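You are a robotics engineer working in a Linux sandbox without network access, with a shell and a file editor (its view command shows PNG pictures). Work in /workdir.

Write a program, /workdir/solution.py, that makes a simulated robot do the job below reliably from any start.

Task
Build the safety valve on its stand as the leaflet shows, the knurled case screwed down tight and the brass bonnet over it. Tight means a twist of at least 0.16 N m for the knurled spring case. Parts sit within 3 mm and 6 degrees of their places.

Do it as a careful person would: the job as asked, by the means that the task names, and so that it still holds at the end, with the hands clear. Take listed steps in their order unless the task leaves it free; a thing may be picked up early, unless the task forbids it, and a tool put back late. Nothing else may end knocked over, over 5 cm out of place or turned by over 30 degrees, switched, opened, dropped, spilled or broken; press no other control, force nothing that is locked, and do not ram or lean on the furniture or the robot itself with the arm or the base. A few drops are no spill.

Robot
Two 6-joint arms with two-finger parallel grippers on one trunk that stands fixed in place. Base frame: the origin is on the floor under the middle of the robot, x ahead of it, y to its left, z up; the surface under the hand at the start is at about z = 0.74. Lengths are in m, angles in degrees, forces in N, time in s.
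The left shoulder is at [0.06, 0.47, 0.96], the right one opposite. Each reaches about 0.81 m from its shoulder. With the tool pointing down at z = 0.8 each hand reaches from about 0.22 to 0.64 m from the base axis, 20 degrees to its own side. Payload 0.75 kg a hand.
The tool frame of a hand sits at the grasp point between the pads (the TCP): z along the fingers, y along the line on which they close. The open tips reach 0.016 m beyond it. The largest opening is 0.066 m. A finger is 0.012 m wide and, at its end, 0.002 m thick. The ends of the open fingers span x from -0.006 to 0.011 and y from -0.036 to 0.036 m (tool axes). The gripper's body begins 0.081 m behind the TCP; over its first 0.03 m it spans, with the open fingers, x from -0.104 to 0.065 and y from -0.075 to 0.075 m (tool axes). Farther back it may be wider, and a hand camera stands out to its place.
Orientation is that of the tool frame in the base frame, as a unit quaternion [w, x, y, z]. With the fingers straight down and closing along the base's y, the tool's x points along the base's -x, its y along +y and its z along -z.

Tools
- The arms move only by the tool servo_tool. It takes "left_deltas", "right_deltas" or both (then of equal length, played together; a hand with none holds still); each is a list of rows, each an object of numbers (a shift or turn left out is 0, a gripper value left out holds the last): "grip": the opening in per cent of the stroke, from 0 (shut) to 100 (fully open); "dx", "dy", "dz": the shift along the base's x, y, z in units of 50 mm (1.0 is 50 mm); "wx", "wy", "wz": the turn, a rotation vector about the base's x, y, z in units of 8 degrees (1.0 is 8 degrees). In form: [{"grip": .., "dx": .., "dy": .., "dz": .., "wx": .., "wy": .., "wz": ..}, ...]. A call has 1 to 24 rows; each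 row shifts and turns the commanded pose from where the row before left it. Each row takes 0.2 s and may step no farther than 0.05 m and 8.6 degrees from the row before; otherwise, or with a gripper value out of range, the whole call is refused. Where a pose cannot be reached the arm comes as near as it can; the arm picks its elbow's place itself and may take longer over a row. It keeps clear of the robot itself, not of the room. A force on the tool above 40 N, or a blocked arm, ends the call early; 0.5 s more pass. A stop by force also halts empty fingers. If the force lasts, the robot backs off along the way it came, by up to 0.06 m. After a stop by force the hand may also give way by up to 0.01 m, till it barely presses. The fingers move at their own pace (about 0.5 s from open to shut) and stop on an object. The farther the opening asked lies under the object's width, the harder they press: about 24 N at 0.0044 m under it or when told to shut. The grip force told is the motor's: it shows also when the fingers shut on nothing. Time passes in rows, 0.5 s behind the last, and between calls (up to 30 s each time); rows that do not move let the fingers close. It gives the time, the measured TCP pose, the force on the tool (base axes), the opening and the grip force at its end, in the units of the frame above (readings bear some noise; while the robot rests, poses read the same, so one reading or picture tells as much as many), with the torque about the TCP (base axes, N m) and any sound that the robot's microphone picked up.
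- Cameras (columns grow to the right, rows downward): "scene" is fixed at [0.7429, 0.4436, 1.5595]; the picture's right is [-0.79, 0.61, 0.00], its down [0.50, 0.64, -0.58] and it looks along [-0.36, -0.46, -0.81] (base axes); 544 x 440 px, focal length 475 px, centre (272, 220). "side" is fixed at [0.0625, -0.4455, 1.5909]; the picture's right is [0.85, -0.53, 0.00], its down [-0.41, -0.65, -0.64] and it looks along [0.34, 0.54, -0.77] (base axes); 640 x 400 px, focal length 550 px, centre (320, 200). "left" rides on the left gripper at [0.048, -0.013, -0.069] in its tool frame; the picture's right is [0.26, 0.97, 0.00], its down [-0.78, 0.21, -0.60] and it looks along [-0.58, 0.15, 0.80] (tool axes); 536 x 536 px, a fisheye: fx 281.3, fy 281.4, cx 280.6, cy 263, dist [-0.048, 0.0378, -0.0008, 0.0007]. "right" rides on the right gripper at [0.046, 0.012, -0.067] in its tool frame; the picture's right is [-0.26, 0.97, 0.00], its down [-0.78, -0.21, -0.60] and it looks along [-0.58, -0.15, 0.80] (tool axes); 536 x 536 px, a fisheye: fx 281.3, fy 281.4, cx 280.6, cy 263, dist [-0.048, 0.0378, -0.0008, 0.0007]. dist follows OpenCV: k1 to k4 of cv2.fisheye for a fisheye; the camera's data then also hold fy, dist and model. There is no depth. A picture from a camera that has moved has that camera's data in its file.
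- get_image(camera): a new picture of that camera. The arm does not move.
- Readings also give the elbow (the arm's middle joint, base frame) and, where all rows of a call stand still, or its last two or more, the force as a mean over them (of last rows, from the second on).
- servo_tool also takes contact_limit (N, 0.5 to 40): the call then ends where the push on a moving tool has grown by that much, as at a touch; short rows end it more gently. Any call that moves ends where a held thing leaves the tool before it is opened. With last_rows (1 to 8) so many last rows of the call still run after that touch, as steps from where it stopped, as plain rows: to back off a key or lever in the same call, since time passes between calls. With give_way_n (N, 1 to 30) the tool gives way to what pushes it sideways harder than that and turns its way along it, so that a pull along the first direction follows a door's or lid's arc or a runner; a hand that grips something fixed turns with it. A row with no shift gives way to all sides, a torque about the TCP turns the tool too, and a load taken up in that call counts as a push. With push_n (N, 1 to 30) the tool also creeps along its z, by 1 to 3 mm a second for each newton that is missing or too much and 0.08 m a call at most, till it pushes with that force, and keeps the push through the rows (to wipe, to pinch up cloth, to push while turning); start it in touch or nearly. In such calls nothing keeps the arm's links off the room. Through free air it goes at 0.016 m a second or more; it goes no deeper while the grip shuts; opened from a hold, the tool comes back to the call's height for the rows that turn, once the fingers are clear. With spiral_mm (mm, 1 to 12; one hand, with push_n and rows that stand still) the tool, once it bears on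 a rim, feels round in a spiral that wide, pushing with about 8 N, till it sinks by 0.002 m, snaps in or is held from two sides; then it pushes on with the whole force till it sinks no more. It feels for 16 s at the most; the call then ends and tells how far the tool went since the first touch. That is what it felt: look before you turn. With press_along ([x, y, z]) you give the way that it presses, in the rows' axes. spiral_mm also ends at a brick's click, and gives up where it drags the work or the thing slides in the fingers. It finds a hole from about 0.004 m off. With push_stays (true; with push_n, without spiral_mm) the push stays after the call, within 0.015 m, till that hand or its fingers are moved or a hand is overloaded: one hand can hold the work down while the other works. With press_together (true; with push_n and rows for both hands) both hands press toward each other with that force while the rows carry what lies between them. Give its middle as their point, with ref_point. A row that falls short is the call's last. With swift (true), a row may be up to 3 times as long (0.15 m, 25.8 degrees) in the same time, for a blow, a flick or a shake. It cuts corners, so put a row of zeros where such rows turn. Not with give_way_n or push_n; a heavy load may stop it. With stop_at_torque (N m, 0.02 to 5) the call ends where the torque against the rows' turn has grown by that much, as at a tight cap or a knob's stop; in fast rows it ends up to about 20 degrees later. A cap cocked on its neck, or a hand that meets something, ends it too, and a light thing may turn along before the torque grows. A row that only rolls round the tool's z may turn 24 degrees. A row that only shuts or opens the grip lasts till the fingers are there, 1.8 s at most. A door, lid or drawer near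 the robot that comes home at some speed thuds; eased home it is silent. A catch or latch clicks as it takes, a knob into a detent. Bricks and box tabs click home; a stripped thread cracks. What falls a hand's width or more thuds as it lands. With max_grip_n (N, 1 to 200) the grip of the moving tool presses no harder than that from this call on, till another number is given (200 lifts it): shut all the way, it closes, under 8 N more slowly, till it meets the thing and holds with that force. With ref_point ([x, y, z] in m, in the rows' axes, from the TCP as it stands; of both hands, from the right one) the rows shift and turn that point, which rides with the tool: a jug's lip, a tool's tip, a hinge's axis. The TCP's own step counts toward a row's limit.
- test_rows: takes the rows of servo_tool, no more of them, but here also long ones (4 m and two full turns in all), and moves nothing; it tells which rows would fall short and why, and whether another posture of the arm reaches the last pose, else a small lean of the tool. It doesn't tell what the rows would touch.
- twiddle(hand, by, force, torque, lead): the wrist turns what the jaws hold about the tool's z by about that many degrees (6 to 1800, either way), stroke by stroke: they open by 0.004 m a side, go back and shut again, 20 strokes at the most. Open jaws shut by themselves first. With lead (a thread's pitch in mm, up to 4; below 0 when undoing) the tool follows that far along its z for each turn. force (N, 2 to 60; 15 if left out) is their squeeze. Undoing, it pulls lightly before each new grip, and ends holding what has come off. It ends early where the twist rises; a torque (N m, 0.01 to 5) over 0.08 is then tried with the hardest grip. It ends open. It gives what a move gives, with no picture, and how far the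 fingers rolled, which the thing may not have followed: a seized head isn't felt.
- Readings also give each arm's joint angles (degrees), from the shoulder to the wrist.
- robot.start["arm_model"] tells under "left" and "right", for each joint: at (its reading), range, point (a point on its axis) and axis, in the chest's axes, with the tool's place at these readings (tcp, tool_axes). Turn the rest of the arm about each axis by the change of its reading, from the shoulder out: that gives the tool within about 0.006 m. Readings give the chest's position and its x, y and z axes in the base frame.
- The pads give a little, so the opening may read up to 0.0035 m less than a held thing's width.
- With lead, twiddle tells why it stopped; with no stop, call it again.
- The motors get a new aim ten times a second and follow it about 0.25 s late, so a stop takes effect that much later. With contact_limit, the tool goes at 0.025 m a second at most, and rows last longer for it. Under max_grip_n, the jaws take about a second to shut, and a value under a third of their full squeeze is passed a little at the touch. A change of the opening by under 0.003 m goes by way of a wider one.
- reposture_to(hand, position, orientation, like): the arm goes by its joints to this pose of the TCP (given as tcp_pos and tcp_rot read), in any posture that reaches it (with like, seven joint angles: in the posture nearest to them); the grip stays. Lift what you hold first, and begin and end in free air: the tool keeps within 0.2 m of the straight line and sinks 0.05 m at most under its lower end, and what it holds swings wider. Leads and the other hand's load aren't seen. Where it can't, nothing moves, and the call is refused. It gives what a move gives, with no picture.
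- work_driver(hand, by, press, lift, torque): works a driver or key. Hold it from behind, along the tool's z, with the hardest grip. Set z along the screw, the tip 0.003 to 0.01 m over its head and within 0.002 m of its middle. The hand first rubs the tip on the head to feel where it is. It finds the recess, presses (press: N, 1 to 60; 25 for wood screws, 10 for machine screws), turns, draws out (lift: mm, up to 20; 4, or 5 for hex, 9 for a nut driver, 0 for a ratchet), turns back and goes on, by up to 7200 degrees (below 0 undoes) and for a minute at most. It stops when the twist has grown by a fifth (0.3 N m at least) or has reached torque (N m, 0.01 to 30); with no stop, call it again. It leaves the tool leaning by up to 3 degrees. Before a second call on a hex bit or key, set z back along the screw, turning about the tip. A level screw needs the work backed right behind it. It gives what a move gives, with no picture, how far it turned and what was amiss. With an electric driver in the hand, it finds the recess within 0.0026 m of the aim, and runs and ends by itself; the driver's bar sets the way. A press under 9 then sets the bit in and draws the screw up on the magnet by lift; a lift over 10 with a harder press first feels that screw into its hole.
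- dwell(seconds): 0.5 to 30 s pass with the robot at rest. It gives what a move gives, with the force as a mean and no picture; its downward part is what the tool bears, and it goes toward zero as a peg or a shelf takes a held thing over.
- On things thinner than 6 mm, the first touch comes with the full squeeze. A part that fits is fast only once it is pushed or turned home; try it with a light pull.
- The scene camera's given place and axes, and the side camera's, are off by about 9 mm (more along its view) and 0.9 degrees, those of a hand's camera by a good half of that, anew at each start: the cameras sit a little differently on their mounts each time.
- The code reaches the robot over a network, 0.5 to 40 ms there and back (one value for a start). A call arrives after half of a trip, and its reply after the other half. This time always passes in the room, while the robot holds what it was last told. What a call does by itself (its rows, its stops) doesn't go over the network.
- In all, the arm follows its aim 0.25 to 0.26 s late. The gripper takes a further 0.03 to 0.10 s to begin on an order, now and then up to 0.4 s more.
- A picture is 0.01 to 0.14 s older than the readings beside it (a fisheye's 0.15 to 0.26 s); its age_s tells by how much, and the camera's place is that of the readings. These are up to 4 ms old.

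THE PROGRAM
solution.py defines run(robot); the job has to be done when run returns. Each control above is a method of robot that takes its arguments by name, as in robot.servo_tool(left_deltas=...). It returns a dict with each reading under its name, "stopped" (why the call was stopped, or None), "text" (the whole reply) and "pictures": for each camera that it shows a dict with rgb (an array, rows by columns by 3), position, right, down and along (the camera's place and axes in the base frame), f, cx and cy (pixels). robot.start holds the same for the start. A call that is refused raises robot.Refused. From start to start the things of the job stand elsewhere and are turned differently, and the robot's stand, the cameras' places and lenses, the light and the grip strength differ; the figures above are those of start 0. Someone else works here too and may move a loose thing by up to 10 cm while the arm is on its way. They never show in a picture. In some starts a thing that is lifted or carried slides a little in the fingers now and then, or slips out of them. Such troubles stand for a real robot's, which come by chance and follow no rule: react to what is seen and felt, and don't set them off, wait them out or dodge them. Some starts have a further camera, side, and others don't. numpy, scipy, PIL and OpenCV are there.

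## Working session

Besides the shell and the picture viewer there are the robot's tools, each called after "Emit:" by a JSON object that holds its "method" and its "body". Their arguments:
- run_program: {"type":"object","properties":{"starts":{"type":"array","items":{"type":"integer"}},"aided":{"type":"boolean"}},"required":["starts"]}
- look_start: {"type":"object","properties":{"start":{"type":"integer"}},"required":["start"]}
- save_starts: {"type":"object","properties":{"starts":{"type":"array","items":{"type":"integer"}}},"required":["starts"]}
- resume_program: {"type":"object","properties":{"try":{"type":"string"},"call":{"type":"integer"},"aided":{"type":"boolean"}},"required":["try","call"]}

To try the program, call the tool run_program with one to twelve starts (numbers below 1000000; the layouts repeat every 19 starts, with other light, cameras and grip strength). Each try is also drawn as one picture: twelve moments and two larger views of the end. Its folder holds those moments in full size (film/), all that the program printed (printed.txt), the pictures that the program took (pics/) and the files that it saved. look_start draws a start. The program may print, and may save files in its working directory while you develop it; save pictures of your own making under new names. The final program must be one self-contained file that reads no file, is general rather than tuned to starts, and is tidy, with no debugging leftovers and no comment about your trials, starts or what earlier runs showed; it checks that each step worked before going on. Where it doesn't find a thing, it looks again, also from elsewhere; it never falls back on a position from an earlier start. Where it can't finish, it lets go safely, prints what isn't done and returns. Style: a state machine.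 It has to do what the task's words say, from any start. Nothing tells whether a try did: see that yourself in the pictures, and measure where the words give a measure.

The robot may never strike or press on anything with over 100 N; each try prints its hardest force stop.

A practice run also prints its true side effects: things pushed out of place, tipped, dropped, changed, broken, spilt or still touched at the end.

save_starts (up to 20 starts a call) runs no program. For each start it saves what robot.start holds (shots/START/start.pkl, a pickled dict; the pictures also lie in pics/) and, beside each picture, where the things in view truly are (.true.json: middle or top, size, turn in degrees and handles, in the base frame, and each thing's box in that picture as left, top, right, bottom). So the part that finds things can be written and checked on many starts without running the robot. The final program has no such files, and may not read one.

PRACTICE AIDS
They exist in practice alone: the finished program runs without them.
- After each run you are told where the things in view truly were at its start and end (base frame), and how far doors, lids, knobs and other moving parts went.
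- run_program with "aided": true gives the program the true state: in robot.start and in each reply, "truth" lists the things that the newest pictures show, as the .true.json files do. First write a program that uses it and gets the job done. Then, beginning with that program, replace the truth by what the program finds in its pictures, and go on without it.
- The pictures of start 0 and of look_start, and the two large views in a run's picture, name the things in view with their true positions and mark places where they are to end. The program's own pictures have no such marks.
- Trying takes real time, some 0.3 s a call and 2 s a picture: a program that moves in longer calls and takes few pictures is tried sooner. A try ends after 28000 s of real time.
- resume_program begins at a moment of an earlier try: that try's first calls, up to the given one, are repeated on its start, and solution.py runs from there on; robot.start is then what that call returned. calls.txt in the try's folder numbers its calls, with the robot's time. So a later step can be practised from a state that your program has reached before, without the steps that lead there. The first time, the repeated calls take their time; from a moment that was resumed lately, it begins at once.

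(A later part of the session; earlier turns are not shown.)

```bash
cd /workdir; cat dev/p7_plan.py dev/p8_look.py
```

```text
# ---------------------------------------------------------------- what is known about the table

class Scene:
    """The stand, the leaflet and the parts, as they were last seen."""
    # The height of each part's foot, in mm: where the close fit begins, where it comes to rest, and where it belongs.
    ENTRIES = {SPINDLE: 36, SPRING: 96, COLLAR: 96, CASE: 40, BONNET: 86}
    LANDINGS = {SPINDLE: 24, SPRING: 41, COLLAR: 71, CASE: 30.2, BONNET: 24}
    SEATS = {**LANDINGS, CASE: 24.2}
    PITCH = 1.5 * MM

    def __init__(self):
        self.calibration, self.leaflet, self.places, self.bare = Calibration(), None, {}, np.zeros((0, 3))

    @property
    def stand(self):
        return self.calibration.stand

    def on_valve(self, part, heights=LANDINGS):
        return self.stand @ Pose(UP * (heights[part] * MM + part.height / 2))

    def floor(self, point):
        return TABLE_Z + BENCH.floor(self.stand.inv(point))

    def parts(self, without=None):
        return [(part, place) for part, place in self.places.items() if part is not without]

    def distance(self, points, without=None):
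        """How far each point is from everything on the table."""
        solids = [(BENCH, self.stand)] + self.parts(without) + [(LEAFLET, self.leaflet)] * (self.leaflet is not None)
        return np.min([solid.distance(place.inv(points)) for solid, place in solids], 0)

    def free_spots(self, part, near):
        """A few places with room for the part, apart from each other, the nearest to a point first."""
        spots = self.bare[self.distance(self.bare + 0.008 * UP) > part.height / 2 + 0.03]
        chosen = []
        for spot in spots[np.argsort(np.linalg.norm((spots - near)[:, :2], axis=1))]:
            if all(np.linalg.norm(spot - other) > 0.06 for other in chosen):
                chosen.append(spot)
        return chosen[:4]


# ---------------------------------------------------------------- planning grasps

@cache
def hand_points(opening):
    """Points on the hand at this opening (tool frame), and the room that each should be given."""
    rows = []
    for back in (0, 4, 9, 15, 22, 30, 40, 50, 60, 72, 86):
        taper = min(back, 70)
        rows += [(x, side * (opening / MM / 2 + y), 16 - back, min(1 + back / 12, 5)) for side in (-1, 1)
                 for x in np.linspace(-2.4 - 0.365 * taper, 7.4 + 0.27 * taper, 3 + back // 25)
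                 for y in (0.1 * taper, 2.2 + 0.435 * taper)]
    across = np.linspace(-1, 1, 5)
    rows += [(x, y, z, 6) for x in (-22, 0, 22) for y in np.linspace(-76, 76, 11) for z in (-73, -96)]
    rows += [(x, 28 * y, z, 5) for x, z in ((38, -76), (53, -69), (65, -78), (56, -91)) for y in across]
    rows += [(x, 31 * y, z, 6) for x, z in ((-40, -115), (-62, -116), (-83, -106), (-104, -95), (-118, -116), (-95, -127)) for y in across]
    rows += [(0, 0, z, 45) for z in (-130, -165, -200)]
    rows = np.array(rows) * MM
    return rows[:, :3], rows[:, 3]


def cheapest(options):
    """Of tuples that begin with a cost, the one that costs least."""
    return min(options, key=lambda option: option[0])


def by_cost(options):
    return sorted((option for option in options if np.isfinite(option[0])), key=lambda option: option[0])


class Grasp:
    """A way to take a part: the arm, the tool's pose, the part's pose in the tool frame and the opening to come with."""
    STATIONS = {SPINDLE: 43, SPRING: 20, COLLAR: 4.6, CASE: 46, BONNET: 34}

    def __init__(self, arm, part, tool, hold):
        self.arm, self.part, self.tool, self.hold, self.opening = arm, part, tool, hold, Arm.STROKE

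    @classmethod
    def width(cls, part):
        return 2 * np.interp(cls.STATIONS[part] * MM - part.height / 2, *part.profile.T[::-1])

    @classmethod
    def opened(cls, part, gap):
        return min(cls.width(part) + 2 * gap, Arm.STROKE)

    @classmethod
    def nominal_hold(cls, part, slant):
        """The part between the pads, its axis slanted against the fingers about the line on which they close."""
        pad = Fingers.PAD + [0 if part is CASE else 2.5 * MM, 0, 0]
        return Pose(pad, rot_y(np.pi - slant)) @ Pose(UP * (part.height / 2 - cls.STATIONS[part] * MM))

    def spun(self, angle):
        """The tool's pose after a clockwise turn about the upright through the part."""
        centre = self.tool(self.hold.p)
        return Pose(centre, rot_z(-angle)) @ Pose(-centre) @ self.tool


class Planner:
    """Chooses poses for the hands that are within reach and clear of everything on the table."""
    OVER_ALL = TABLE_Z + 0.112
    BETWEEN_ARMS = np.array([0.31, 0, TABLE_Z])
    SPINS = np.arange(-180, 180, 15) * DEG
    SLANTS = np.r_[0, 180, np.outer([1, -1], [10, 20, 30, 37, 45, 52, 60, 75, 90, 105, 120, 135, 150]).ravel()] * DEG
    HALF_STROKE = 60 * DEG

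    def __init__(self, scene, arms):
        self.scene, self.arms = scene, arms

    @staticmethod
    def lift(tool, load=()):
        """How far the tool must rise for the hand and its load to pass over everything."""
        lowest = min([tool(hand_points(0.03)[0])[:, 2].min()]
                     + [(tool @ hold).p[2] - part.rest_height(angle_between((tool @ hold).axis, UP)) for part, hold in load])
        return max(Planner.OVER_ALL - lowest, 0)

    @staticmethod
    def strain(arm, tool, lift=0.0):
        """How awkward a pose, and the one that much above it, is for the arm. Infinite where it can't be reached."""
        cost = (angle_between(tool.axis, -UP) / (28 * DEG)) ** 2 + (tool.R[2, 1] / 0.25) ** 2
        for q in (arm.joints(tool), arm.joints(tool.shifted(lift * UP))):
            if arm.linkage.margin(q) < 0:
                return np.inf
            cost += (max(0, 62 * DEG - q[2]) / (28 * DEG)) ** 2 + (max(0, 30 * DEG - q[4]) / (20 * DEG)) ** 2 \
                + 0.04 * q[5] ** 2 + 0.15 * q[3] ** 2
        return cost

    def crowding(self, tool, opening, lift, without=None):
        """How tight it is for the hand on its way down to a pose. Infinite where it would touch something."""
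        points, room = hand_points(opening)
        points = tool(points)
        if (points[:, 2] - room).min() < TABLE_Z - 0.5 * MM:
            return np.inf
        heights = np.r_[np.arange(0, min(lift, 0.05), 0.005), np.arange(min(lift, 0.05), lift + 0.015, 0.015)]
        gap = (self.scene.distance(points + heights[:, None, None] * UP, without) - room).min()
        return np.inf if gap < 0 else 0.8 * max(0, 1 - gap / 0.006)

    def grasps(self, part, place, slants=SLANTS):
        """All the ways to take the part where it is, with their costs, not yet checked for room."""
        tips = hand_points(Grasp.opened(part, 6 * MM))[0][:24]
        found = []
        for axis in [place.axis] if part.handed else [place.axis, -place.axis]:
            pose = axis_pose(place.p, axis)
            for slant, spin in grid(slants, self.SPINS):
                tool = pose @ Pose(R=rot_z(spin)) @ Grasp.nominal_hold(part, slant).inv
                if tool.axis[2] > -np.cos(57 * DEG) or abs(tool.R[2, 1]) > 0.4:
                    continue
                rise = max(0, self.scene.floor(place.p) + 1.3 * MM - tool(tips)[:, 2].min())
                if rise < 5 * MM:
                    tool = tool.shifted(rise * UP)
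                    hold = tool.inv @ pose
                    lift = self.lift(tool, [(part, hold)])
                    found += [(self.strain(arm, tool, lift), Grasp(arm, part, tool, hold)) for arm in self.arms]
        return by_cost(found)

    def make_room(self, grasp, without):
        """Chooses the opening to come with. Returns the cost of the tightness."""
        lift = self.lift(grasp.tool, [(grasp.part, grasp.hold)])
        for penalty, gap in enumerate(np.array([9, 6, 4, 2.5]) * MM):
            grasp.opening = Grasp.opened(grasp.part, gap)
            cost = self.crowding(grasp.tool, grasp.opening, lift, without)
            if np.isfinite(cost):
                return cost + 0.1 * penalty ** 2
        return np.inf

    def setting(self, arm, part, hold, goal):
        """The cost of bringing the held part to the goal, and the best pose of the tool for it."""
        options = []
        for spin in self.SPINS:
            tool = goal @ Pose(R=rot_z(spin)) @ axis_pose(hold.p, hold.axis).inv
            if tool.axis[2] < -np.cos(58 * DEG) and abs(tool.R[2, 1]) < 0.3:
                lift = self.lift(tool, [(part, hold)])
                options.append((self.strain(arm, tool, lift), lift, tool))
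        best = np.inf, None
        for cost, lift, tool in by_cost(options):
            if cost >= best[0]:
                break
            best = cheapest([best, (cost + self.crowding(tool, Grasp.opened(part, 7 * MM), lift, part), tool)])
        return best

    def transfer(self, part, place, goal, without=None):
        """The cost of bringing a part from a place to the goal, and the best grasp for it."""
        best, settings = (np.inf, None), {}
        for cost, grasp in self.grasps(part, place):
            if cost >= best[0]:
                break
            key = grasp.arm.side, tuple(np.round(grasp.hold.axis, 2) + 0)
            if key not in settings:
                settings[key] = self.setting(grasp.arm, part, grasp.hold, goal)[0]
            if cost + settings[key] < best[0]:
                best = cheapest([best, (cost + settings[key] + self.make_room(grasp, without), grasp)])
        return best

    @staticmethod
    def rests(part, spots):
        """The poses in which the part can be put down at these spots."""
        attitudes = [(0, 0)] + [(part.lying_tilt * DEG, turn * DEG) for turn in range(0, 360, 30) if part is not COLLAR]
        return [Pose(spot + UP * part.rest_height(tilt), rot_z(turn) @ rot_y(tilt)) for spot in spots for tilt, turn in attitudes]

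    def relay(self, part):
        """The cost of bringing a part to the valve by way of a free spot, the grasp for the first leg, and where it ends."""
        rests = self.rests(part, self.scene.free_spots(part, self.BETWEEN_ARMS))
        best = np.inf, None, None
        for onward, rest in by_cost((self.transfer(part, rest, self.scene.on_valve(part), part)[0], rest) for rest in rests):
            if onward >= best[0]:
                break
            cost, grasp = self.transfer(part, self.scene.places[part], rest)
            best = cheapest([best, (cost + onward, grasp, rest)])
        return best

    def screwing(self, place):
        """The best grasp for turning the case on the valve: the tool's pose is that of the middle of a stroke."""
        best = np.inf, None
        for cost, grasp in self.grasps(CASE, place, np.array([0, -12, 12, -20, 20, -30, 30]) * DEG):
            tools = [grasp.spun(share * self.HALF_STROKE) for share in (-1, -0.5, 0.5, 1)]
            lift = self.lift(grasp.tool)
            cost += max(self.strain(grasp.arm, tool, lift) for tool in tools) + 8 * abs(grasp.hold.axis[0])
            if cost < best[0] and abs(grasp.arm.joints(grasp.tool)[5]) < np.pi / 2:
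                best = cheapest([best, (cost + max(self.crowding(tool, Grasp.opened(CASE, 8 * MM), lift) for tool in tools), grasp)])
        return best[1]

    def viewpoint(self, arm, target, distance, turn=0, lean=0):
        """A pose from which the hand's camera sees the target under the fingers, or None."""
        azimuth = np.arctan2(*(target - arm.linkage.shoulder)[1::-1])
        points, room = hand_points(Arm.STROKE)
        for slope in (lean + np.arange(0, 41, 8)) * DEG:
            R = rot_z(azimuth) @ rot_y(np.pi - slope) @ rot_z(turn * DEG)
            tool = Pose(target - distance * R[:, 2], R)
            tool = tool.shifted(self.lift(tool) * UP)
            if self.strain(arm, tool) < 1 + (slope / (24 * DEG)) ** 2 and (self.scene.distance(tool(points)) - room).min() > 0.005:
                return tool
        return None

    def path(self, arm, target, load=()):
        """Joint aims to a pose above everything: straight up, and then across."""
        here = arm.calibration.tool(arm.linkage, arm.aim)
        points, room = hand_points(Arm.STROKE)
        for extra in (0, 0.02, 0.05):
            start, end = (arm.joints(tool.shifted((self.lift(tool, load) + extra) * UP)) for tool in (here, target))
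            for pull in (None, 0, 0.04, 0.08, 0.14):
                middle = arm.calibration.tool(arm.linkage, (start + end) / 2)
                middle = arm.joints(middle.shifted([-(pull or 0), 0, 2 * self.lift(middle, load)]))
                sweep = arm.sweep(start, end) if pull is None else arm.sweep(start, middle) + arm.sweep(middle, end)
                tools = [arm.calibration.tool(arm.linkage, q) for q in sweep]
                if all(self.lift(tool, load) < 0.005 and (self.scene.distance(tool(points)) - room).min() > 0 for tool in tools):
                    rise = self.lift(here, load) + extra
                    up = arm.line(here.shifted(rise * UP), 0.018) if rise > 0.003 else []
                    return up + sweep + (arm.sweep(end, arm.joints(target)) if extra else [])
        raise Mishap('there is no free way for the hand')


# ---------------------------------------------------------------- looking about

class Workplace:
    """Moves the hands over the table, one at a time, and keeps the scene true to what their cameras see.

    A shot is a view with the tool's pose and the camera's pose on the tool.
    """
    DOUBTFUL, GOOD, SURE = 0.3, 0.55, 0.72
    SPOTS = grid(np.arange(0.16, 0.7, 0.003), np.arange(-0.52, 0.48, 0.003), [TABLE_Z])
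    LOOKOUTS = grid([0.3, 0.5], [-0.4, -0.2, 0, 0.2, 0.36], [TABLE_Z])

    def __init__(self, robot):
        self.robot, self.scene = robot, Scene()
        self.arms = [Arm(robot, side, self.scene.calibration) for side in ('right', 'left')]
        self.planner = Planner(self.scene, self.arms)
        self.arm, self.load, self.built, self.hints = None, [], [], {}

    def park(self, arm):
        arm.trim = Pose()
        arm.travel(self.planner.path(arm, Pose([0.3, 0.45 * arm.outward, 1.0], rot_y(np.pi))))

    def go(self, arm, tool):
        """Brings a hand to a pose, or as far over it as is above everything, the other hand being out of the way."""
        if self.arm not in (None, arm):
            self.park(self.arm)
        self.arm, arm.trim = arm, Pose()
        arm.travel(self.planner.path(arm, tool, self.load))

    def rise(self):
        lift = self.planner.lift(self.arm.tool, self.load)
        if lift > 3 * MM:
            self.arm.travel(self.arm.line(self.arm.tool.shifted(lift * UP), 0.012))

    def register(self, arm, view):
        """Fits the stand in a view and improves the calibration by it. Returns whether that worked."""
        calibration, arm.trim = self.scene.calibration, Pose()
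        camera = arm.tool @ arm.mount
        in_hand = [(solid, arm.tool @ place) for solid, place in [(view.fingers, Pose())] + self.load]
        start, reaches = None, (6, 4, 3, 2, 2)
        if not calibration.knows(arm.linkage):
            rough = search_stand(Sight(view, camera, in_hand))
            start, reaches = camera.inv @ rough, (12, 10, 8, 6, 4, 3, 2, 2)
            if not calibration.sightings:
                calibration.values[:3] = *rough.p[:2], rot_vector(rough.R)[2]
        sight = Sight(view, Pose(), [(solid, camera.inv @ place) for solid, place in in_hand + self.scene.parts()])
        expected, slopes, noise = calibration.expectation(arm.linkage, arm.q, arm.mount)
        fit = Fit(BENCH, [sight], expected, np.linalg.inv(slopes @ calibration.covariance @ slopes.T + noise), reaches, start)
        trace('   register', arm.side, bool(start), fit.count, fit.support, expected.change_to(fit.place) * np.repeat([1e3, 1 / DEG], 3))  #D
        if fit.support < 0.45 or fit.count < (180 if start else 50):
            return False
        calibration.add(arm.linkage, arm.q, arm.mount, fit)
        expected, _, noise = calibration.expectation(arm.linkage, arm.q, arm.mount)
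        seen = expected.changed(np.linalg.solve(fit.info + np.linalg.inv(noise), fit.info @ expected.change_to(fit.place)))
        arm.trim = self.scene.stand @ seen.inv @ arm.mount.inv @ arm.tool.inv
        return True

    def calibrate(self, arm, view):
        """Finds the camera on the hand, and the stand before it. Returns whether both worked."""
        arm.mount = find_mount([view], arm.linkage.forward(arm.q).inv @ view.camera)
        return arm.mount is not None and self.register(arm, view)

    def look(self):
        view = self.arm.picture()
        self.register(self.arm, view)
        return view, self.arm.tool, self.arm.mount

    def look_at(self, target, distance, turn=0, lean=0):
        """Takes a shot of a place with whichever hand suits it. Returns a list of it, empty where none can."""
        options = [(arm, self.planner.viewpoint(arm, target, distance, turn, lean)) for arm in self.arms]
        options = [(angle_between(tool.axis, -UP) + 0.3 * (arm is not self.arm), arm, tool) for arm, tool in options if tool]
        if not options:
            return []
        self.go(*cheapest(options)[1:])
        return [self.look()]

    def look_round(self, spot, distance):
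        spot = np.r_[spot[:2], TABLE_Z]
        return [shot for turn, lean in ((-50, 0), (0, 25), (50, 0)) for shot in self.look_at(spot, distance, turn, lean)]

    def sights(self, shots, part=None):
        """Shots as sights of one part, with the fingers and all other things as what may hide it."""
        things = [(BENCH, self.scene.stand)] + self.scene.parts(part)
        return [Sight(view, tool @ mount, [(view.fingers, tool)] + things) for view, tool, mount in shots]

    def search(self, part, shots, near=None, reach=0.16, enough=SURE):
        """Searches the shots for a loose part. Notes its place where the match is good enough, else a hint. Returns the match."""
        spots = self.SPOTS if near is None else self.SPOTS[np.linalg.norm((self.SPOTS - near)[:, :2], axis=1) < reach]
        if self.scene.leaflet:
            spots = spots[LEAFLET.distance(self.scene.leaflet.inv(spots)) > 0]
        if not shots or not len(spots):
            return 0.0
        search = PartSearch(part, self.sights(shots, part))
        place, quality = search.on_table(self.scene.stand, spots, (0, part.lying_tilt))
        if quality < 0.78:
            odd_place, odd_quality = search.on_table(self.scene.stand, spots, (25, 48, 70) + (115, 180) * part.handed)
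            if odd_quality > quality + 0.07:
                place, quality = odd_place, odd_quality
        trace('search', part.name, quality, place and (place.p * 1e3, place.axis))  #D
        if quality > enough:
            self.scene.places[part] = place
        if quality > self.DOUBTFUL:
            self.hints[part] = place.p
        return quality

    def remeasure(self, part, shots):
        """Fits a loose part where it was last seen. Returns the fit and its quality."""
        search = PartSearch(part, self.sights(shots, part))
        fit = search.at_rest(self.scene.stand, self.scene.places[part], (8, 6, 4, 3, 2, 2))
        trace('remeasure', part.name, search.quality(fit), fit.count, fit.support, (fit.place.p - self.scene.places[part].p) * 1e3, angle_between(self.scene.places[part].axis, fit.place.axis) / DEG)  #D
        return fit, search.quality(fit)

    def lose(self, part):
        self.hints[part] = self.scene.places.pop(part).p

    def review(self, shots, spot):
        """Checks that the loose parts round a spot are still where they were."""
        for part, place in self.scene.parts():
            if shots and part not in self.built and np.linalg.norm((place.p - spot)[:2]) < 0.13:
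                fit, quality = self.remeasure(part, shots)
                if fit.count > 60 and quality < self.DOUBTFUL:
                    self.lose(part)
                    self.search(part, shots, spot)

    def hunt(self, part):
        """Looks for a loose part, first where it is likeliest, then all over the table. Returns whether it is found."""
        hint = self.hints.get(part, self.scene.stand.p)
        for spot in [hint, *sorted(self.LOOKOUTS, key=lambda spot: np.linalg.norm(spot - hint))]:
            shots = self.look_round(spot, 0.18)
            self.review(shots, spot)
            if self.DOUBTFUL < self.search(part, shots, spot) <= self.SURE:
                self.search(part, self.look_round(self.hints[part], 0.1), self.hints[part], 0.03, self.GOOD)
            if part in self.scene.places:
                return True
        return False
```

```bash
cd /workdir; cat dev/p9_job.py dev/dbg.py dev/resume.py
```

```text
# ---------------------------------------------------------------- the job

class Job(Workplace):
    """A state machine: each state is a method that does one step, checks it and returns the next state."""
    MOST_STEPS, MOST_MISHAPS = 400, 25
    TIGHT, AMPLE = 0.16, 0.23
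    # Views for the survey: the spot looked at (ahead of the stand, toward the arm's side), distance, turn and lean.
    SURVEY = (((-0.03, 0.05), 0.2, 40, 0), ((-0.02, 0), 0.13, -20, 0), ((0, 0), 0.15, 10, 28), ((-0.04, 0.02), 0.13, 85, 5),
              ((0.12, 0.17), 0.18, 0, 10), ((-0.02, 0.27), 0.2, 0, 0))

    def __init__(self, robot):
        super().__init__(robot)
        self.part = self.grasp = self.origin = self.goal = self.target = None
        self.gripped, self.blocked, self.twist, self.tight = 0.0, 0, 0.0, False
        self.not_found = set()

    def run(self):
        state, mishaps = self.survey, 0
        for _ in range(self.MOST_STEPS):
            if state is None or mishaps > self.MOST_MISHAPS:
                break
            try:
                state = state()
            except (Mishap, self.robot.Refused) as mishap:
                print(f'{state.__name__}: {mishap}')
                state, mishaps = self.recover, mishaps + 1
        self.withdraw()

    # ---- states that find things

    def survey(self):
        """Calibrates each camera on its fingers and each arm on the stand, and finds the leaflet and the parts."""
        calibration = self.scene.calibration
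        unready = [arm for arm in self.arms if not calibration.knows(arm.linkage)
                   and not self.calibrate(arm, View(self.robot.start['pictures'][arm.side], arm.opening))]
        for arm in self.arms[::-1]:
            self.park(arm)
        for arm in unready:
            for x, y, turn in ((0.4, 0.05, 30), (0.38, -0.08, 0), (0.42, 0.15, 70), (0.35, 0, -40)):
                self.go(arm, self.planner.viewpoint(arm, np.array([x, y * arm.outward, TABLE_Z]), 0.2, turn * arm.outward))
                if self.calibrate(arm, arm.picture()):
                    break
            else:
                raise Mishap(f'the {arm.side} camera does not find the stand')
        taken = []
        for arm in self.arms:
            for (ahead, aside), distance, turn, lean in self.SURVEY:
                spot = self.scene.stand.p + [ahead, aside * arm.outward, 0]
                tool = self.planner.viewpoint(arm, spot, distance, turn * arm.outward, lean)
                if tool:
                    self.go(arm, tool)
                    taken.append((self.look()[0], arm, arm.q))
        shots = [(view, calibration.tool(arm.linkage, q), arm.mount) for view, arm, q in taken]
        sights = self.sights(shots)
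        self.scene.leaflet, self.scene.bare = search_leaflet(sights), search_bare_table(sights)
        trace('stand', self.scene.stand.p * 1e3, calibration.values[2] / DEG, 'leaflet', self.scene.leaflet and (self.scene.leaflet.p * 1e3, rot_vector(self.scene.leaflet.R)[2] / DEG), 'bare', len(self.scene.bare))  #D
        for part in PARTS[::-1]:
            self.search(part, shots)
        return self.choose

    def choose(self):
        if CASE in self.built and not self.tight:
            return self.tighten
        loose = PARTS[len(self.built):]
        if not loose:
            return None
        missing = [part for part in loose if part not in self.scene.places and (part is loose[0] or part not in self.not_found)]
        self.part = missing[-1] if missing else loose[0]
        return self.locate if missing else self.plan

    def locate(self):
        if not self.hunt(self.part):
            if self.part in self.not_found:
                print(f'the {self.part.name} is nowhere to be seen')
                return None
            self.not_found.add(self.part)
        return self.choose

    # ---- states that fetch a part

    def plan(self):
        """Chooses how to take the part: straight to the valve, by way of a free spot, or after a neighbour has made room."""
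        part, planner, places = self.part, self.planner, self.scene.places
        self.goal = self.scene.on_valve(part)
        cost, self.grasp = planner.transfer(part, places[part], self.goal)
        trace('plan direct', cost)  #D
        if cost > 9:
            relay_cost, grasp, rest = planner.relay(part)
            trace('plan relay', relay_cost)  #D
            if relay_cost + 1 < cost:
                self.grasp, self.goal = grasp, rest
        if not self.grasp:
            return self.plan_room
        trace('plan', part.name, self.grasp.arm.side, self.grasp.hold.axis, self.grasp.opening * 1e3, self.grasp.arm.joints(self.grasp.tool) / DEG, 'goal', self.goal.p * 1e3, self.goal.axis)  #D
        return self.approach

    def plan_room(self):
        place = self.scene.places[self.part]
        neighbours = by_cost((np.linalg.norm(there.p - place.p), other, there) for other, there in self.scene.parts(self.part)
                             if other not in self.built)
        for distance, other, there in neighbours:
            spots = [spot for spot in self.scene.free_spots(other, Planner.BETWEEN_ARMS) if np.linalg.norm(spot - place.p) > distance + 0.04]
            options = by_cost((*self.planner.transfer(other, there, rest), rest) for rest in Planner.rests(other, spots[:2]))
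            if distance < 0.14 and options:
                self.part, (_, self.grasp, self.goal) = other, options[0]
                return self.approach
        self.lose(self.part)
        raise Mishap(f'there is no way to take the {self.part.name}')

    def follow_part(self):
        """Looks at the part that is to be taken, and shifts the grasp with it."""
        old = self.scene.places[self.part]
        fit, quality = self.remeasure(self.part, [self.look()])
        if quality < self.GOOD - 0.1:
            self.lose(self.part)
            raise Mishap(f'the {self.part.name} is not where it was')
        self.scene.places[self.part] = fit.place
        self.grasp.tool = Pose(fit.place.p, rot_between(old.axis, fit.place.axis)) @ Pose(-old.p) @ self.grasp.tool

    def approach(self):
        """Comes over the part, looks again, and lowers the open fingers round it."""
        arm, grasp = self.grasp.arm, self.grasp
        self.go(arm, grasp.tool)
        self.follow_part()
        arm.grip(grasp.opening)
        place = self.scene.places[self.part]
        over = place.p[2] + self.part.rest_height(angle_between(place.axis, -UP)) + 0.012 - grasp.tool(Fingers.TIP)[2]
        arm.lower(grasp.tool, Fingers.PAD, (over + 0.025, over))
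        self.follow_part()
        arm.centre(grasp.tool.shifted(over * UP), Fingers.PAD, 1.0 * MM)
        short = arm.lower(grasp.tool, Fingers.PAD, [*np.arange(over - 0.016, 0.012, -0.016), 0.006, 0])
        trace('short', short * 1e3, (arm.tool.p - grasp.tool.p) * 1e3)  #D
        if short > 3 * MM:
            self.lose(self.part)
            raise Mishap('the fingers met something on their way down')
        arm.centre(grasp.tool, Fingers.PAD)
        return self.take

    def take(self):
        arm, part = self.arm, self.part
        self.origin = self.grasp.tool @ self.grasp.hold
        hold = arm.tool.inv @ self.origin
        arm.grip(0)
        self.gripped = arm.opening
        self.lose(part)
        trace('take', hold.p * 1e3, hold.axis, 'width', arm.opening * 1e3, Grasp.width(part) * 1e3, arm.reply[arm.side + '_gripper_force'])  #D
        if not -4 * MM < self.gripped - Grasp.width(part) < 2 * MM:
            raise Mishap(f'the fingers did not close on the {part.name}')
        self.load = [(part, axis_pose(hold.p * [1, 0, 1], unit(hold.axis * [1, 0, 1])))]
        self.rise()
        return self.carry if self.held_well() else self.put_aside

    def held_well(self):
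        """Measures how the part lies in the hand. Returns whether it is still held as it should be."""
        (part, hold), (view, tool, mount) = self.load[0], self.look()
        if self.arm.opening < 2 * MM:
            raise Mishap(f'the {part.name} slipped out of the fingers')
        found, quality = PartSearch(part, [Sight(view, tool @ mount, [(view.fingers, tool)])]).in_hand(tool, hold)
        trace('hold', quality, (found.p - hold.p) * 1e3, (found.axis - hold.axis) / DEG, 'width', self.arm.opening * 1e3)  #D
        if quality < self.GOOD - 0.1:
            return False
        self.load = [(part, found)]
        return abs(self.arm.opening - self.gripped) < 1.5 * MM

    def carry(self):
        self.target = self.planner.setting(self.arm, *self.load[0], self.goal)[1]
        if not self.target:
            return self.put_aside
        self.go(self.arm, self.target)
        if np.linalg.norm((self.goal.p - self.scene.stand.p)[:2]) > 0.01:
            self.held_well()
            return self.set_down
        return self.insert if self.held_well() else self.put_aside

    # ---- states that put a part down

    def aim(self):
        """The tool's pose that brings the part, as it lies in the hand now, to the goal; and the part's foot in the tool frame."""
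        part, hold = self.load[0]
        R = rot_between(self.target.R @ hold.axis, self.goal.axis) @ self.target.R
        return Pose(self.goal.p - R @ hold.p, R), hold(-UP * part.height / 2)

    def release(self):
        self.arm.grip(max(Grasp.opened(self.part, 9 * MM), self.arm.opening + 0.012))
        self.load = []
        self.rise()
        self.arm.grip(Arm.STROKE)

    def insert(self):
        """Centres the part over the place where the close fit begins, and slides it down to its seat."""
        arm, part = self.arm, self.part
        self.goal = self.scene.on_valve(part)
        entry = (Scene.ENTRIES[part] - Scene.LANDINGS[part]) * MM
        target, foot = self.aim()
        if self.planner.lift(target, self.load) > entry + 0.035:
            arm.lower(target, foot, entry + np.array([0.06, 0.044, 0.028, 0.012]))
            if not self.held_well():
                return self.put_aside
        self.goal = self.scene.on_valve(part).shifted(rot_z(2.4 * self.blocked) @ [0.8 * MM * (self.blocked > 1), 0, 0])
        target, foot = self.aim()
        arm.lower(target, foot, (entry + 0.009, entry + 0.004))
        centred = arm.centre(target.shifted((entry + 0.004) * UP), foot)
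        trace('centred', centred, (arm.tool(foot) - target(foot)) * 1e3, arm.nudge / DEG)  #D
        short = arm.lower(target, foot, np.arange(entry - 0.008, 0.008, -0.014))
        if short < 0.03 and not arm.reply['stopped']:
            short = arm.lower(target, foot, [-0.003], steer=False)
        trace('seated', (arm.tool(foot) - target(foot)) * 1e3, arm.reply[arm.side + '_wrist_force'], arm.opening * 1e3)  #D
        if short > 2.5 * MM and arm.opening > 2 * MM:
            print(f'insert: the {part.name} did not go home')
            self.blocked += 1
            self.rise()
            return self.carry if self.blocked % 3 and self.held_well() else self.put_aside
        self.scene.places[part] = self.scene.on_valve(part)
        self.release()
        return self.inspect

    def put_aside(self):
        """Takes a part that is badly held to where it can be put down and taken anew."""
        part, hold = self.load[0]
        here = self.arm.tool(hold.p)
        rests = Planner.rests(part, self.scene.free_spots(part, here))
        if self.origin.p[2] < self.scene.floor(self.origin.p) + 0.045 and np.linalg.norm((self.origin.p - here)[:2]) < 0.02:
            rests.append(self.origin)
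        options = [(self.planner.setting(self.arm, part, hold, rest), rest) for rest in rests]
        options = by_cost((cost + 12 * np.linalg.norm((rest.p - here)[:2]) + 2 * (rest.axis[2] < 0.9), tool, rest) for (cost, tool), rest in options)
        if not options:
            raise Mishap(f'there is nowhere to put the {part.name} down')
        _, self.target, self.goal = options[0]
        trace('aside', self.goal.p * 1e3, self.goal.axis)  #D
        self.go(self.arm, self.target)
        self.held_well()
        return self.set_down

    def set_down(self):
        target, foot = self.aim()
        short = self.arm.lower(target, self.load[0][1].p, (0.05, 0.02, 0.006, -0.001))
        trace('set down', short * 1e3)  #D
        self.scene.places[self.part] = self.goal
        self.release()
        return self.choose

    def inspect(self):
        """Looks whether the part sits on the valve as it should. One that hangs too high is taken again."""
        part, seat = self.part, self.scene.on_valve(self.part, Scene.SEATS)
        if part in self.built:
            self.built.remove(part)
        for turn in (0, 55, -55):
            shots = self.look_at(seat.p, 0.09, turn, 22)
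            place, support = PartSearch(part, self.sights(shots, part)).on_valve(seat) if shots else (None, 0)
            trace('inspect', part.name, support, place and ((place.p - seat.p) * 1e3, angle_between(place.axis, UP) / DEG))  #D
            if support > 0.6:
                break
        else:
            self.scene.places.pop(part, None)
            self.hints[part] = seat.p
            print(f'inspect: the {part.name} is not on the valve')
            return self.choose
        self.scene.places[part] = place
        if place.p[2] < self.scene.on_valve(part).p[2] + 2.5 * MM and angle_between(place.axis, UP) < 5 * DEG:
            self.built.append(part)
            self.blocked = 0
        if part is CASE:
            self.tight = self.twist >= self.TIGHT and place.p[2] < seat.p[2] + 1.5 * MM
        return self.choose

    # ---- screwing the case down

    def tighten(self):
        """Turns the case stroke by stroke till it takes hold, then by small steps till the twist is ample."""
        self.part, self.twist = CASE, 0.0
        grasp = self.planner.screwing(Pose([*self.scene.stand.p[:2], self.scene.places[CASE].p[2]]))
        if not grasp:
            raise Mishap('no hand can turn the spring case')
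        arm, half, opening = grasp.arm, Planner.HALF_STROKE, Grasp.opened(CASE, 8 * MM)
        lowest = grasp.tool.p[2] + self.scene.on_valve(CASE, Scene.SEATS).p[2] - self.scene.places[CASE].p[2]
        trace('screwing', arm.side, grasp.hold.axis, arm.joints(grasp.spun(-half)) / DEG, arm.joints(grasp.spun(half)) / DEG)  #D

        def arc(start, end):
            return [arm.joints(grasp.spun(angle)) for angle in np.linspace(start, end, int(abs(end - start) / (6.5 * DEG)) + 2)[1:]]

        self.go(arm, grasp.spun(-half))
        self.look()
        arm.grip(opening)
        if arm.lower(grasp.spun(-half), Fingers.PAD, (0.024, 0.008, 0)) > 4 * MM:
            raise Mishap('the fingers met something on their way down')
        free_twists, attempts = [0.08], 0
        for _ in range(24):
            arm.centre(grasp.spun(-half), Fingers.PAD, 1.0 * MM)
            arm.grip(0)
            if abs(arm.opening - Grasp.width(CASE)) > 4 * MM:
                raise Mishap('the fingers did not close on the spring case')
            if attempts % 2:
                angle = self.wrench(grasp, np.median(free_twists))
                attempts += 1
            else:
                grasp.tool = grasp.tool.shifted(-min(Scene.PITCH * half / np.pi, max(grasp.tool.p[2] - lowest, 0)) * UP)
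                stiff = arm.follow(arc(-half, half), stop_at_torque=0.1) or arm.twist > np.median(free_twists) + 0.12
                angle = wrap(rot_vector(grasp.tool.R @ arm.tool.R.T)[2])
                trace('stroke', bool(stiff), angle / DEG, arm.twist, (arm.tool(Fingers.PAD) - grasp.tool(Fingers.PAD)) * 1e3, arm.opening * 1e3)  #D
                if stiff:
                    attempts += 1
                else:
                    free_twists.append(arm.twist)
            arm.grip(opening)
            if self.twist >= (self.AMPLE if attempts < 4 else self.TIGHT) or attempts >= 10:
                break
            arm.travel(arc(angle, -half))
        self.release()
        if self.twist < self.TIGHT:
            raise Mishap('the spring case did not become tight')
        return self.inspect

    def wrench(self, grasp, friction):
        """Turns on by small steps, and notes the twist that the case holds against. Returns the stroke's angle at the end."""
        twists = []
        for angle in np.arange(4, 41, 3) * DEG - Planner.HALF_STROKE:
            if self.arm.follow([self.arm.joints(grasp.spun(angle))] * 3):
                raise Mishap('the hand was stopped on the spring case')
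            twists.append(self.arm.twist - friction)
            if min(twists[-2:]) >= self.AMPLE and len(twists) > 1:
                break
        self.twist = max(map(min, twists, twists[1:]))
        trace('wrench', friction, np.array(twists), self.twist)  #D
        return angle

    # ---- when something went wrong, and the end

    def recover(self):
        """Frees the hand and raises it. A part that is still held is put aside; one that is not is looked for."""
        if not len(self.scene.bare):
            return self.survey
        arm = self.arm
        if self.load:
            arm.grip(0)
            if arm.opening > 2 * MM:
                self.rise()
                return self.put_aside
            self.hints[self.part] = arm.tool(self.load[0][1].p)
            self.load = []
        arm.grip(min(arm.opening + 0.012, Arm.STROKE) if abs(arm.reply[arm.side + '_gripper_force']) > 3 else arm.opening)
        self.rise()
        arm.grip(Arm.STROKE)
        over_valve = np.linalg.norm((arm.tool.p - self.scene.stand.p)[:2]) < 0.035
        return self.inspect if over_valve and self.part in PARTS[:len(self.built) + 1] else self.choose

    def withdraw(self):
        """Puts down what is held, takes the hand away, and tells what is left undone."""
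        steps = [self.put_aside, self.set_down] * bool(self.load) + [self.release, lambda: self.park(self.arm)] * bool(self.part)
        for step in steps:
            try:
                if self.load or step not in (self.set_down, self.release):
                    step()
            except (Mishap, self.robot.Refused) as mishap:
                print(f'withdraw: {mishap}')
        undone = [f'the {part.name} is not fitted' for part in PARTS if part not in self.built]
        undone += ['the spring case is not tight'] * (not self.tight)
        print('Not done: ' + '; '.join(undone) if undone else f'The valve is built; the case holds {self.twist:.2f} N m.')


def run(robot):
    Job(robot).run()


import pickle as _pk, time as _tm, io as _io, base64 as _b64, builtins as _bi
np.set_printoptions(precision=2, suppress=True, linewidth=200)
_run, _trace, _states = run, [], []
def trace(*a):
    _trace.append(' '.join(f'{x:.2f}' if isinstance(x, (float, np.floating)) else str(x) for x in a))
def print(*a):
    trace('PRINT', *a); _bi.print(*a)
class _Rec:
    def __init__(s, robot):
        s._r, s.start, s.Refused, s.log, s.base = robot, robot.start, robot.Refused, [], 0
    def __getattr__(s, name):
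        f = getattr(s._r, name)
        def call(**kw):
            r = f(**kw); s.log.append((name, kw, r))
            if r.get('stopped'): trace('   [stopped', s.base + len(s.log), r['stopped'][:110], ']')
            if name == 'get_image': trace('   [pic', sum(n == 'get_image' for n, _, _ in s.log), 'call', s.base + len(s.log), ']')
            return r
        return call
def _names():
    return {k: v for k, v in globals().items() if not k.startswith('_') and (isinstance(v, type) or type(v).__name__ in ('Lathe', 'Bench', 'Leaflet'))}
def _dump(job):
    ids = {id(v): k for k, v in _names().items()}; ids[id(job.robot)] = 'robot'
    class P(_pk.Pickler):
        def persistent_id(s, o):
            if isinstance(o, np.ndarray) and o.size > 50000: return 'big'
            if isinstance(o, dict) and 'text' in o: return 'reply'
            return ids.get(id(o))
    f = _io.BytesIO(); P(f).dump(job.__dict__); return f.getvalue()
def _load(data, robot):
    class U(_pk.Unpickler):
        def persistent_load(s, k): return robot if k == 'robot' else None if k == 'big' else robot.start if k == 'reply' else globals()[k]
    return U(_io.BytesIO(data)).load()
_STATES = 'survey choose locate plan plan_room approach take carry insert put_aside set_down inspect tighten recover withdraw'.split()
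def _wrap(name):
    f = getattr(Job, name)
    def state(self):
        n = self.robot.base + len(self.robot.log)
        if name not in ('choose', 'take', 'approach'): trace(f'== {name} call {n}', self.part.name if self.part else '', f't={([0] + [r["t"] for _, _, r in self.robot.log[-3:] if "t" in r])[-1]:.0f} cpu={_tm.process_time() - _T0:.0f}')
        _states.append((n, name, _dump(self)))
        return f(self)
    state.__name__ = name
    setattr(Job, name, state)
for _n in _STATES:
    if hasattr(Job, _n): _wrap(_n)
RESUME = None
def run(robot):
    global _T0
    rec = _Rec(robot); _T0 = _tm.process_time()
    try:
        if RESUME:
            rec.base = RESUME[0]
            job = Job(rec); job.__dict__.update(_load(_b64.b64decode(RESUME[2]), rec))
            if 'experiment' in globals(): experiment(job)
            else:
                job.survey = getattr(job, RESUME[1]); job.run()
        elif 'experiment' in globals(): experiment(Job(rec))
        else: _run(rec)
    finally:
        _bi.print('cpu', round(_tm.process_time() - _T0))
        open('trace.txt', 'w').write('\n'.join(_trace) + '\n')
        _pk.dump((dict(robot.start), rec.log), open('log.pkl', 'wb')); _pk.dump(_states, open('states.pkl', 'wb'))
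import sys,pickle,glob,base64
run,call=sys.argv[1],int(sys.argv[2]);name=sys.argv[3] if len(sys.argv)>3 else None
S=[s for s in pickle.load(open(glob.glob(f'/workdir/runs/{run}*/states.pkl')[0],'rb')) if s[0]==call and name in(None,s[1])]
n,name,data=S[0]
open('/workdir/dev/res_state.py','w').write(f'\nRESUME = ({n}, {name!r}, {base64.b64encode(data)!r})\n');print(n,name,len(data))
```

View /workdir/tmp/b.png

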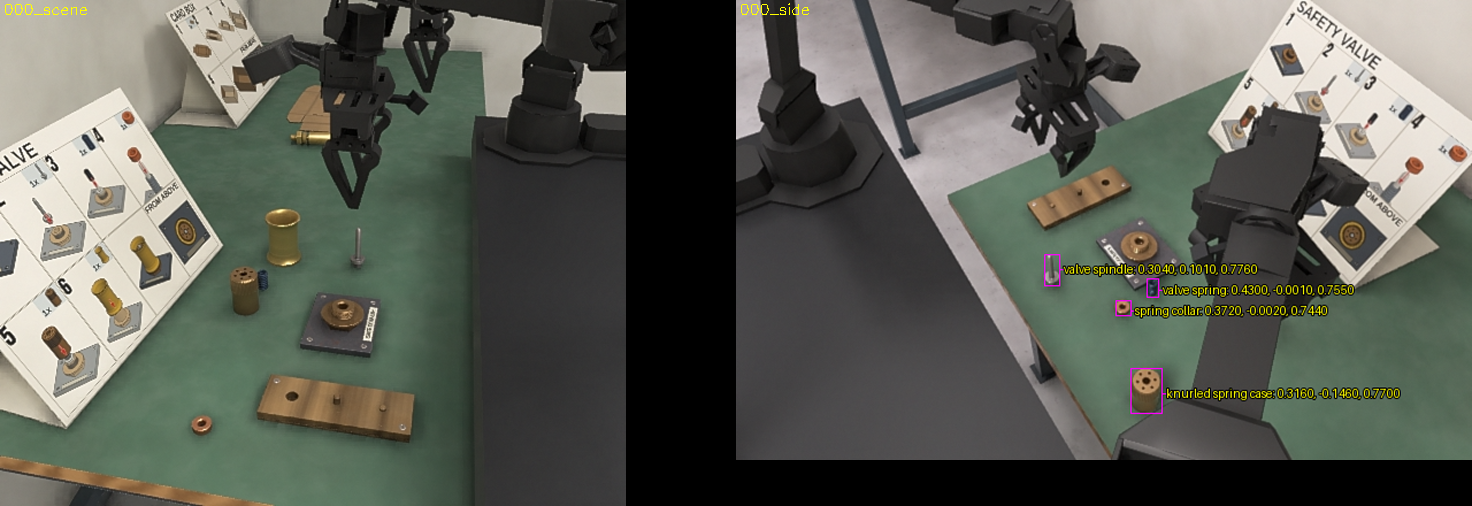

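```bash
cd /workdir; ls shots/0 shots/0/pics; cat shots/0/pics/*scene.json; cat dev/lib.py; cat dev/replay.py; cat dev/showhold.py; cat tmp/mont.py
```

```text
shots/0:
pics
start.pkl

shots/0/pics:
000_left.json
000_left.png
000_left.true.json
000_right.json
000_right.png
000_right.true.json
000_scene.json
000_scene.png
000_scene.true.json
000_side.json
000_side.png
000_side.true.json
{"position": [0.7429, 0.4436, 1.5595], "right": [-0.7889, 0.6146, 0.0], "down": [0.4996, 0.6413, -0.5823], "along": [-0.3579, -0.4594, -0.813], "f": 475.4, "cx": 272.0, "cy": 220.0, "age_s": 0.042}import glob,pickle,sys,time,json
def trace(*a): print(*(f'{x:.2f}' if isinstance(x,float) else x for x in a))
for _f in sorted(glob.glob('/workdir/dev/p[0-9]*.py')): exec(compile(open(_f).read(),_f,'exec'))
np.set_printoptions(precision=2,suppress=True,linewidth=170)
def load(s): return pickle.load(open(f'/workdir/runs/007_start{s}/log.pkl','rb'))
def read_pose(r,h):
    q=r[h+'_tcp_rot'];return Pose(r[h+'_tcp_pos'],Rotation.from_quat(list(q[1:])+[q[0]]).as_matrix())
def overlay(sight,items,sc=1.5,crop=None):
    v=sight.view
    im=cv2.resize(np.clip(v.image[...,::-1]*255,0,255).astype('u1'),None,fx=sc,fy=sc,interpolation=cv2.INTER_CUBIC)
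    for body,place in items:
        place=sight.to_camera@place;P=place(body.outline(place.inv.p)[:,:3]);P=P[sight.sees(P)]
        for u in v.pixels(P): cv2.circle(im,tuple((((u+.5)*sc-.5)*16).astype(int)),10,(255,0,255),-1,cv2.LINE_AA,4)
    if crop is not None:
        c,r=crop;c=(np.array(c)*sc).astype(int)+r;im=cv2.copyMakeBorder(im,r,r,r,r,0)[max(0,c[1]-r):c[1]+r,max(0,c[0]-r):c[0]+r]
    return im
def tile(ims,cols,out='/workdir/tmp/a.png'):
    H=max(i.shape[0] for i in ims);W=max(i.shape[1] for i in ims);o=np.zeros(((len(ims)+cols-1)//cols*H,cols*W,3),'u1')
    for k,i in enumerate(ims): o[k//cols*H:k//cols*H+i.shape[0],k%cols*W:k%cols*W+i.shape[1]]=i
    cv2.imwrite(out,o)
exec(open('/workdir/dev/lib.py').read())
class End(BaseException): pass
class Fake:
    class Refused(Exception): pass
    def __init__(s,run,upto=10**9):
        s.start,s.log=pickle.load(open(glob.glob(f'/workdir/runs/{run}*/log.pkl')[0],'rb'));s.i=0;s.upto=min(upto,len(s.log))
    def __getattr__(s,name):
        def call(**kw):
            if s.i>=s.upto or s.log[s.i][0]!=name: raise End(f'{s.i} {name}')
            s.i+=1
            return s.log[s.i-1][2]
        return call
def replay(run,upto=10**9):
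    job=Job(Fake(run,upto))
    try: job.run()
    except End as e: print('replay ended',e)
    return job
# usage: showhold.py RUN call... : hand pictures of these calls, cropped round the fingers
import sys,pickle,glob,cv2,numpy as np
s,L=pickle.load(open(glob.glob(f'/workdir/runs/{sys.argv[1]}*/log.pkl')[0],'rb'));base=pickle.load(open(glob.glob(f'/workdir/runs/{sys.argv[1]}*/states.pkl')[0],'rb'))[0][0]
full=sys.argv[2]=='full';ims=[]
for c in map(int,sys.argv[2+full:]):
    im=list(L[c-base-1][2]['pictures'].values())[0]['rgb'][...,::-1]
    im=cv2.resize(im,None,fx=.62,fy=.62,interpolation=cv2.INTER_AREA) if full else cv2.resize(im[40:300,170:390],None,fx=1.4,fy=1.4,interpolation=cv2.INTER_CUBIC)
    cv2.putText(im,str(c),(3,14),0,.5,(0,255,255),1);ims.append(im)
while len(ims)>4 and len(ims)%4: ims.append(ims[0]*0)
cv2.imwrite('/workdir/tmp/a.png',np.vstack([np.hstack(ims[i:i+4]) for i in range(0,len(ims),4)]))
import sys,cv2,numpy as np
# usage: mont.py out cols scale [crop=x0,y0,x1,y1] files...
out=sys.argv[1];cols=int(sys.argv[2]);sc=float(sys.argv[3]);fs=sys.argv[4:]
crop=None
if fs[0].startswith('crop='):
    crop=[int(v) for v in fs[0][5:].split(',')];fs=fs[1:]
ims=[]
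for f in fs:
    im=cv2.imread(f)
    if crop: im=im[crop[1]:crop[3],crop[0]:crop[2]]
    im=cv2.resize(im,None,fx=sc,fy=sc,interpolation=cv2.INTER_CUBIC if sc>1 else cv2.INTER_AREA)
    cv2.putText(im,f.split('/')[-1][:-4],(3,14),0,.5,(0,255,255),1)
    ims.append(im)
H=max(i.shape[0] for i in ims);W=max(i.shape[1] for i in ims)
rows=(len(ims)+cols-1)//cols
o=np.zeros((rows*H,cols*W,3),np.uint8)
for k,i in enumerate(ims): o[k//cols*H:k//cols*H+i.shape[0],k%cols*W:k%cols*W+i.shape[1]]=i
cv2.imwrite(out,o)
```

```bash
cd /workdir; python3 - <<'E'
import cv2,numpy as np
ims=[]
for c in('scene','side'):
    im=cv2.imread(f'shots/0/pics/000_{c}.png').astype(float)/255
    im=np.clip(im*3,0,1)*255
    im=cv2.resize(im.astype('u1'),None,fx=1.5,fy=1.5)
    ims.append(cv2.copyMakeBorder(im,0,660-im.shape[0],0,0,0))
cv2.imwrite('tmp/a.png',np.hstack(ims))
E
```

```text
(no output)
```

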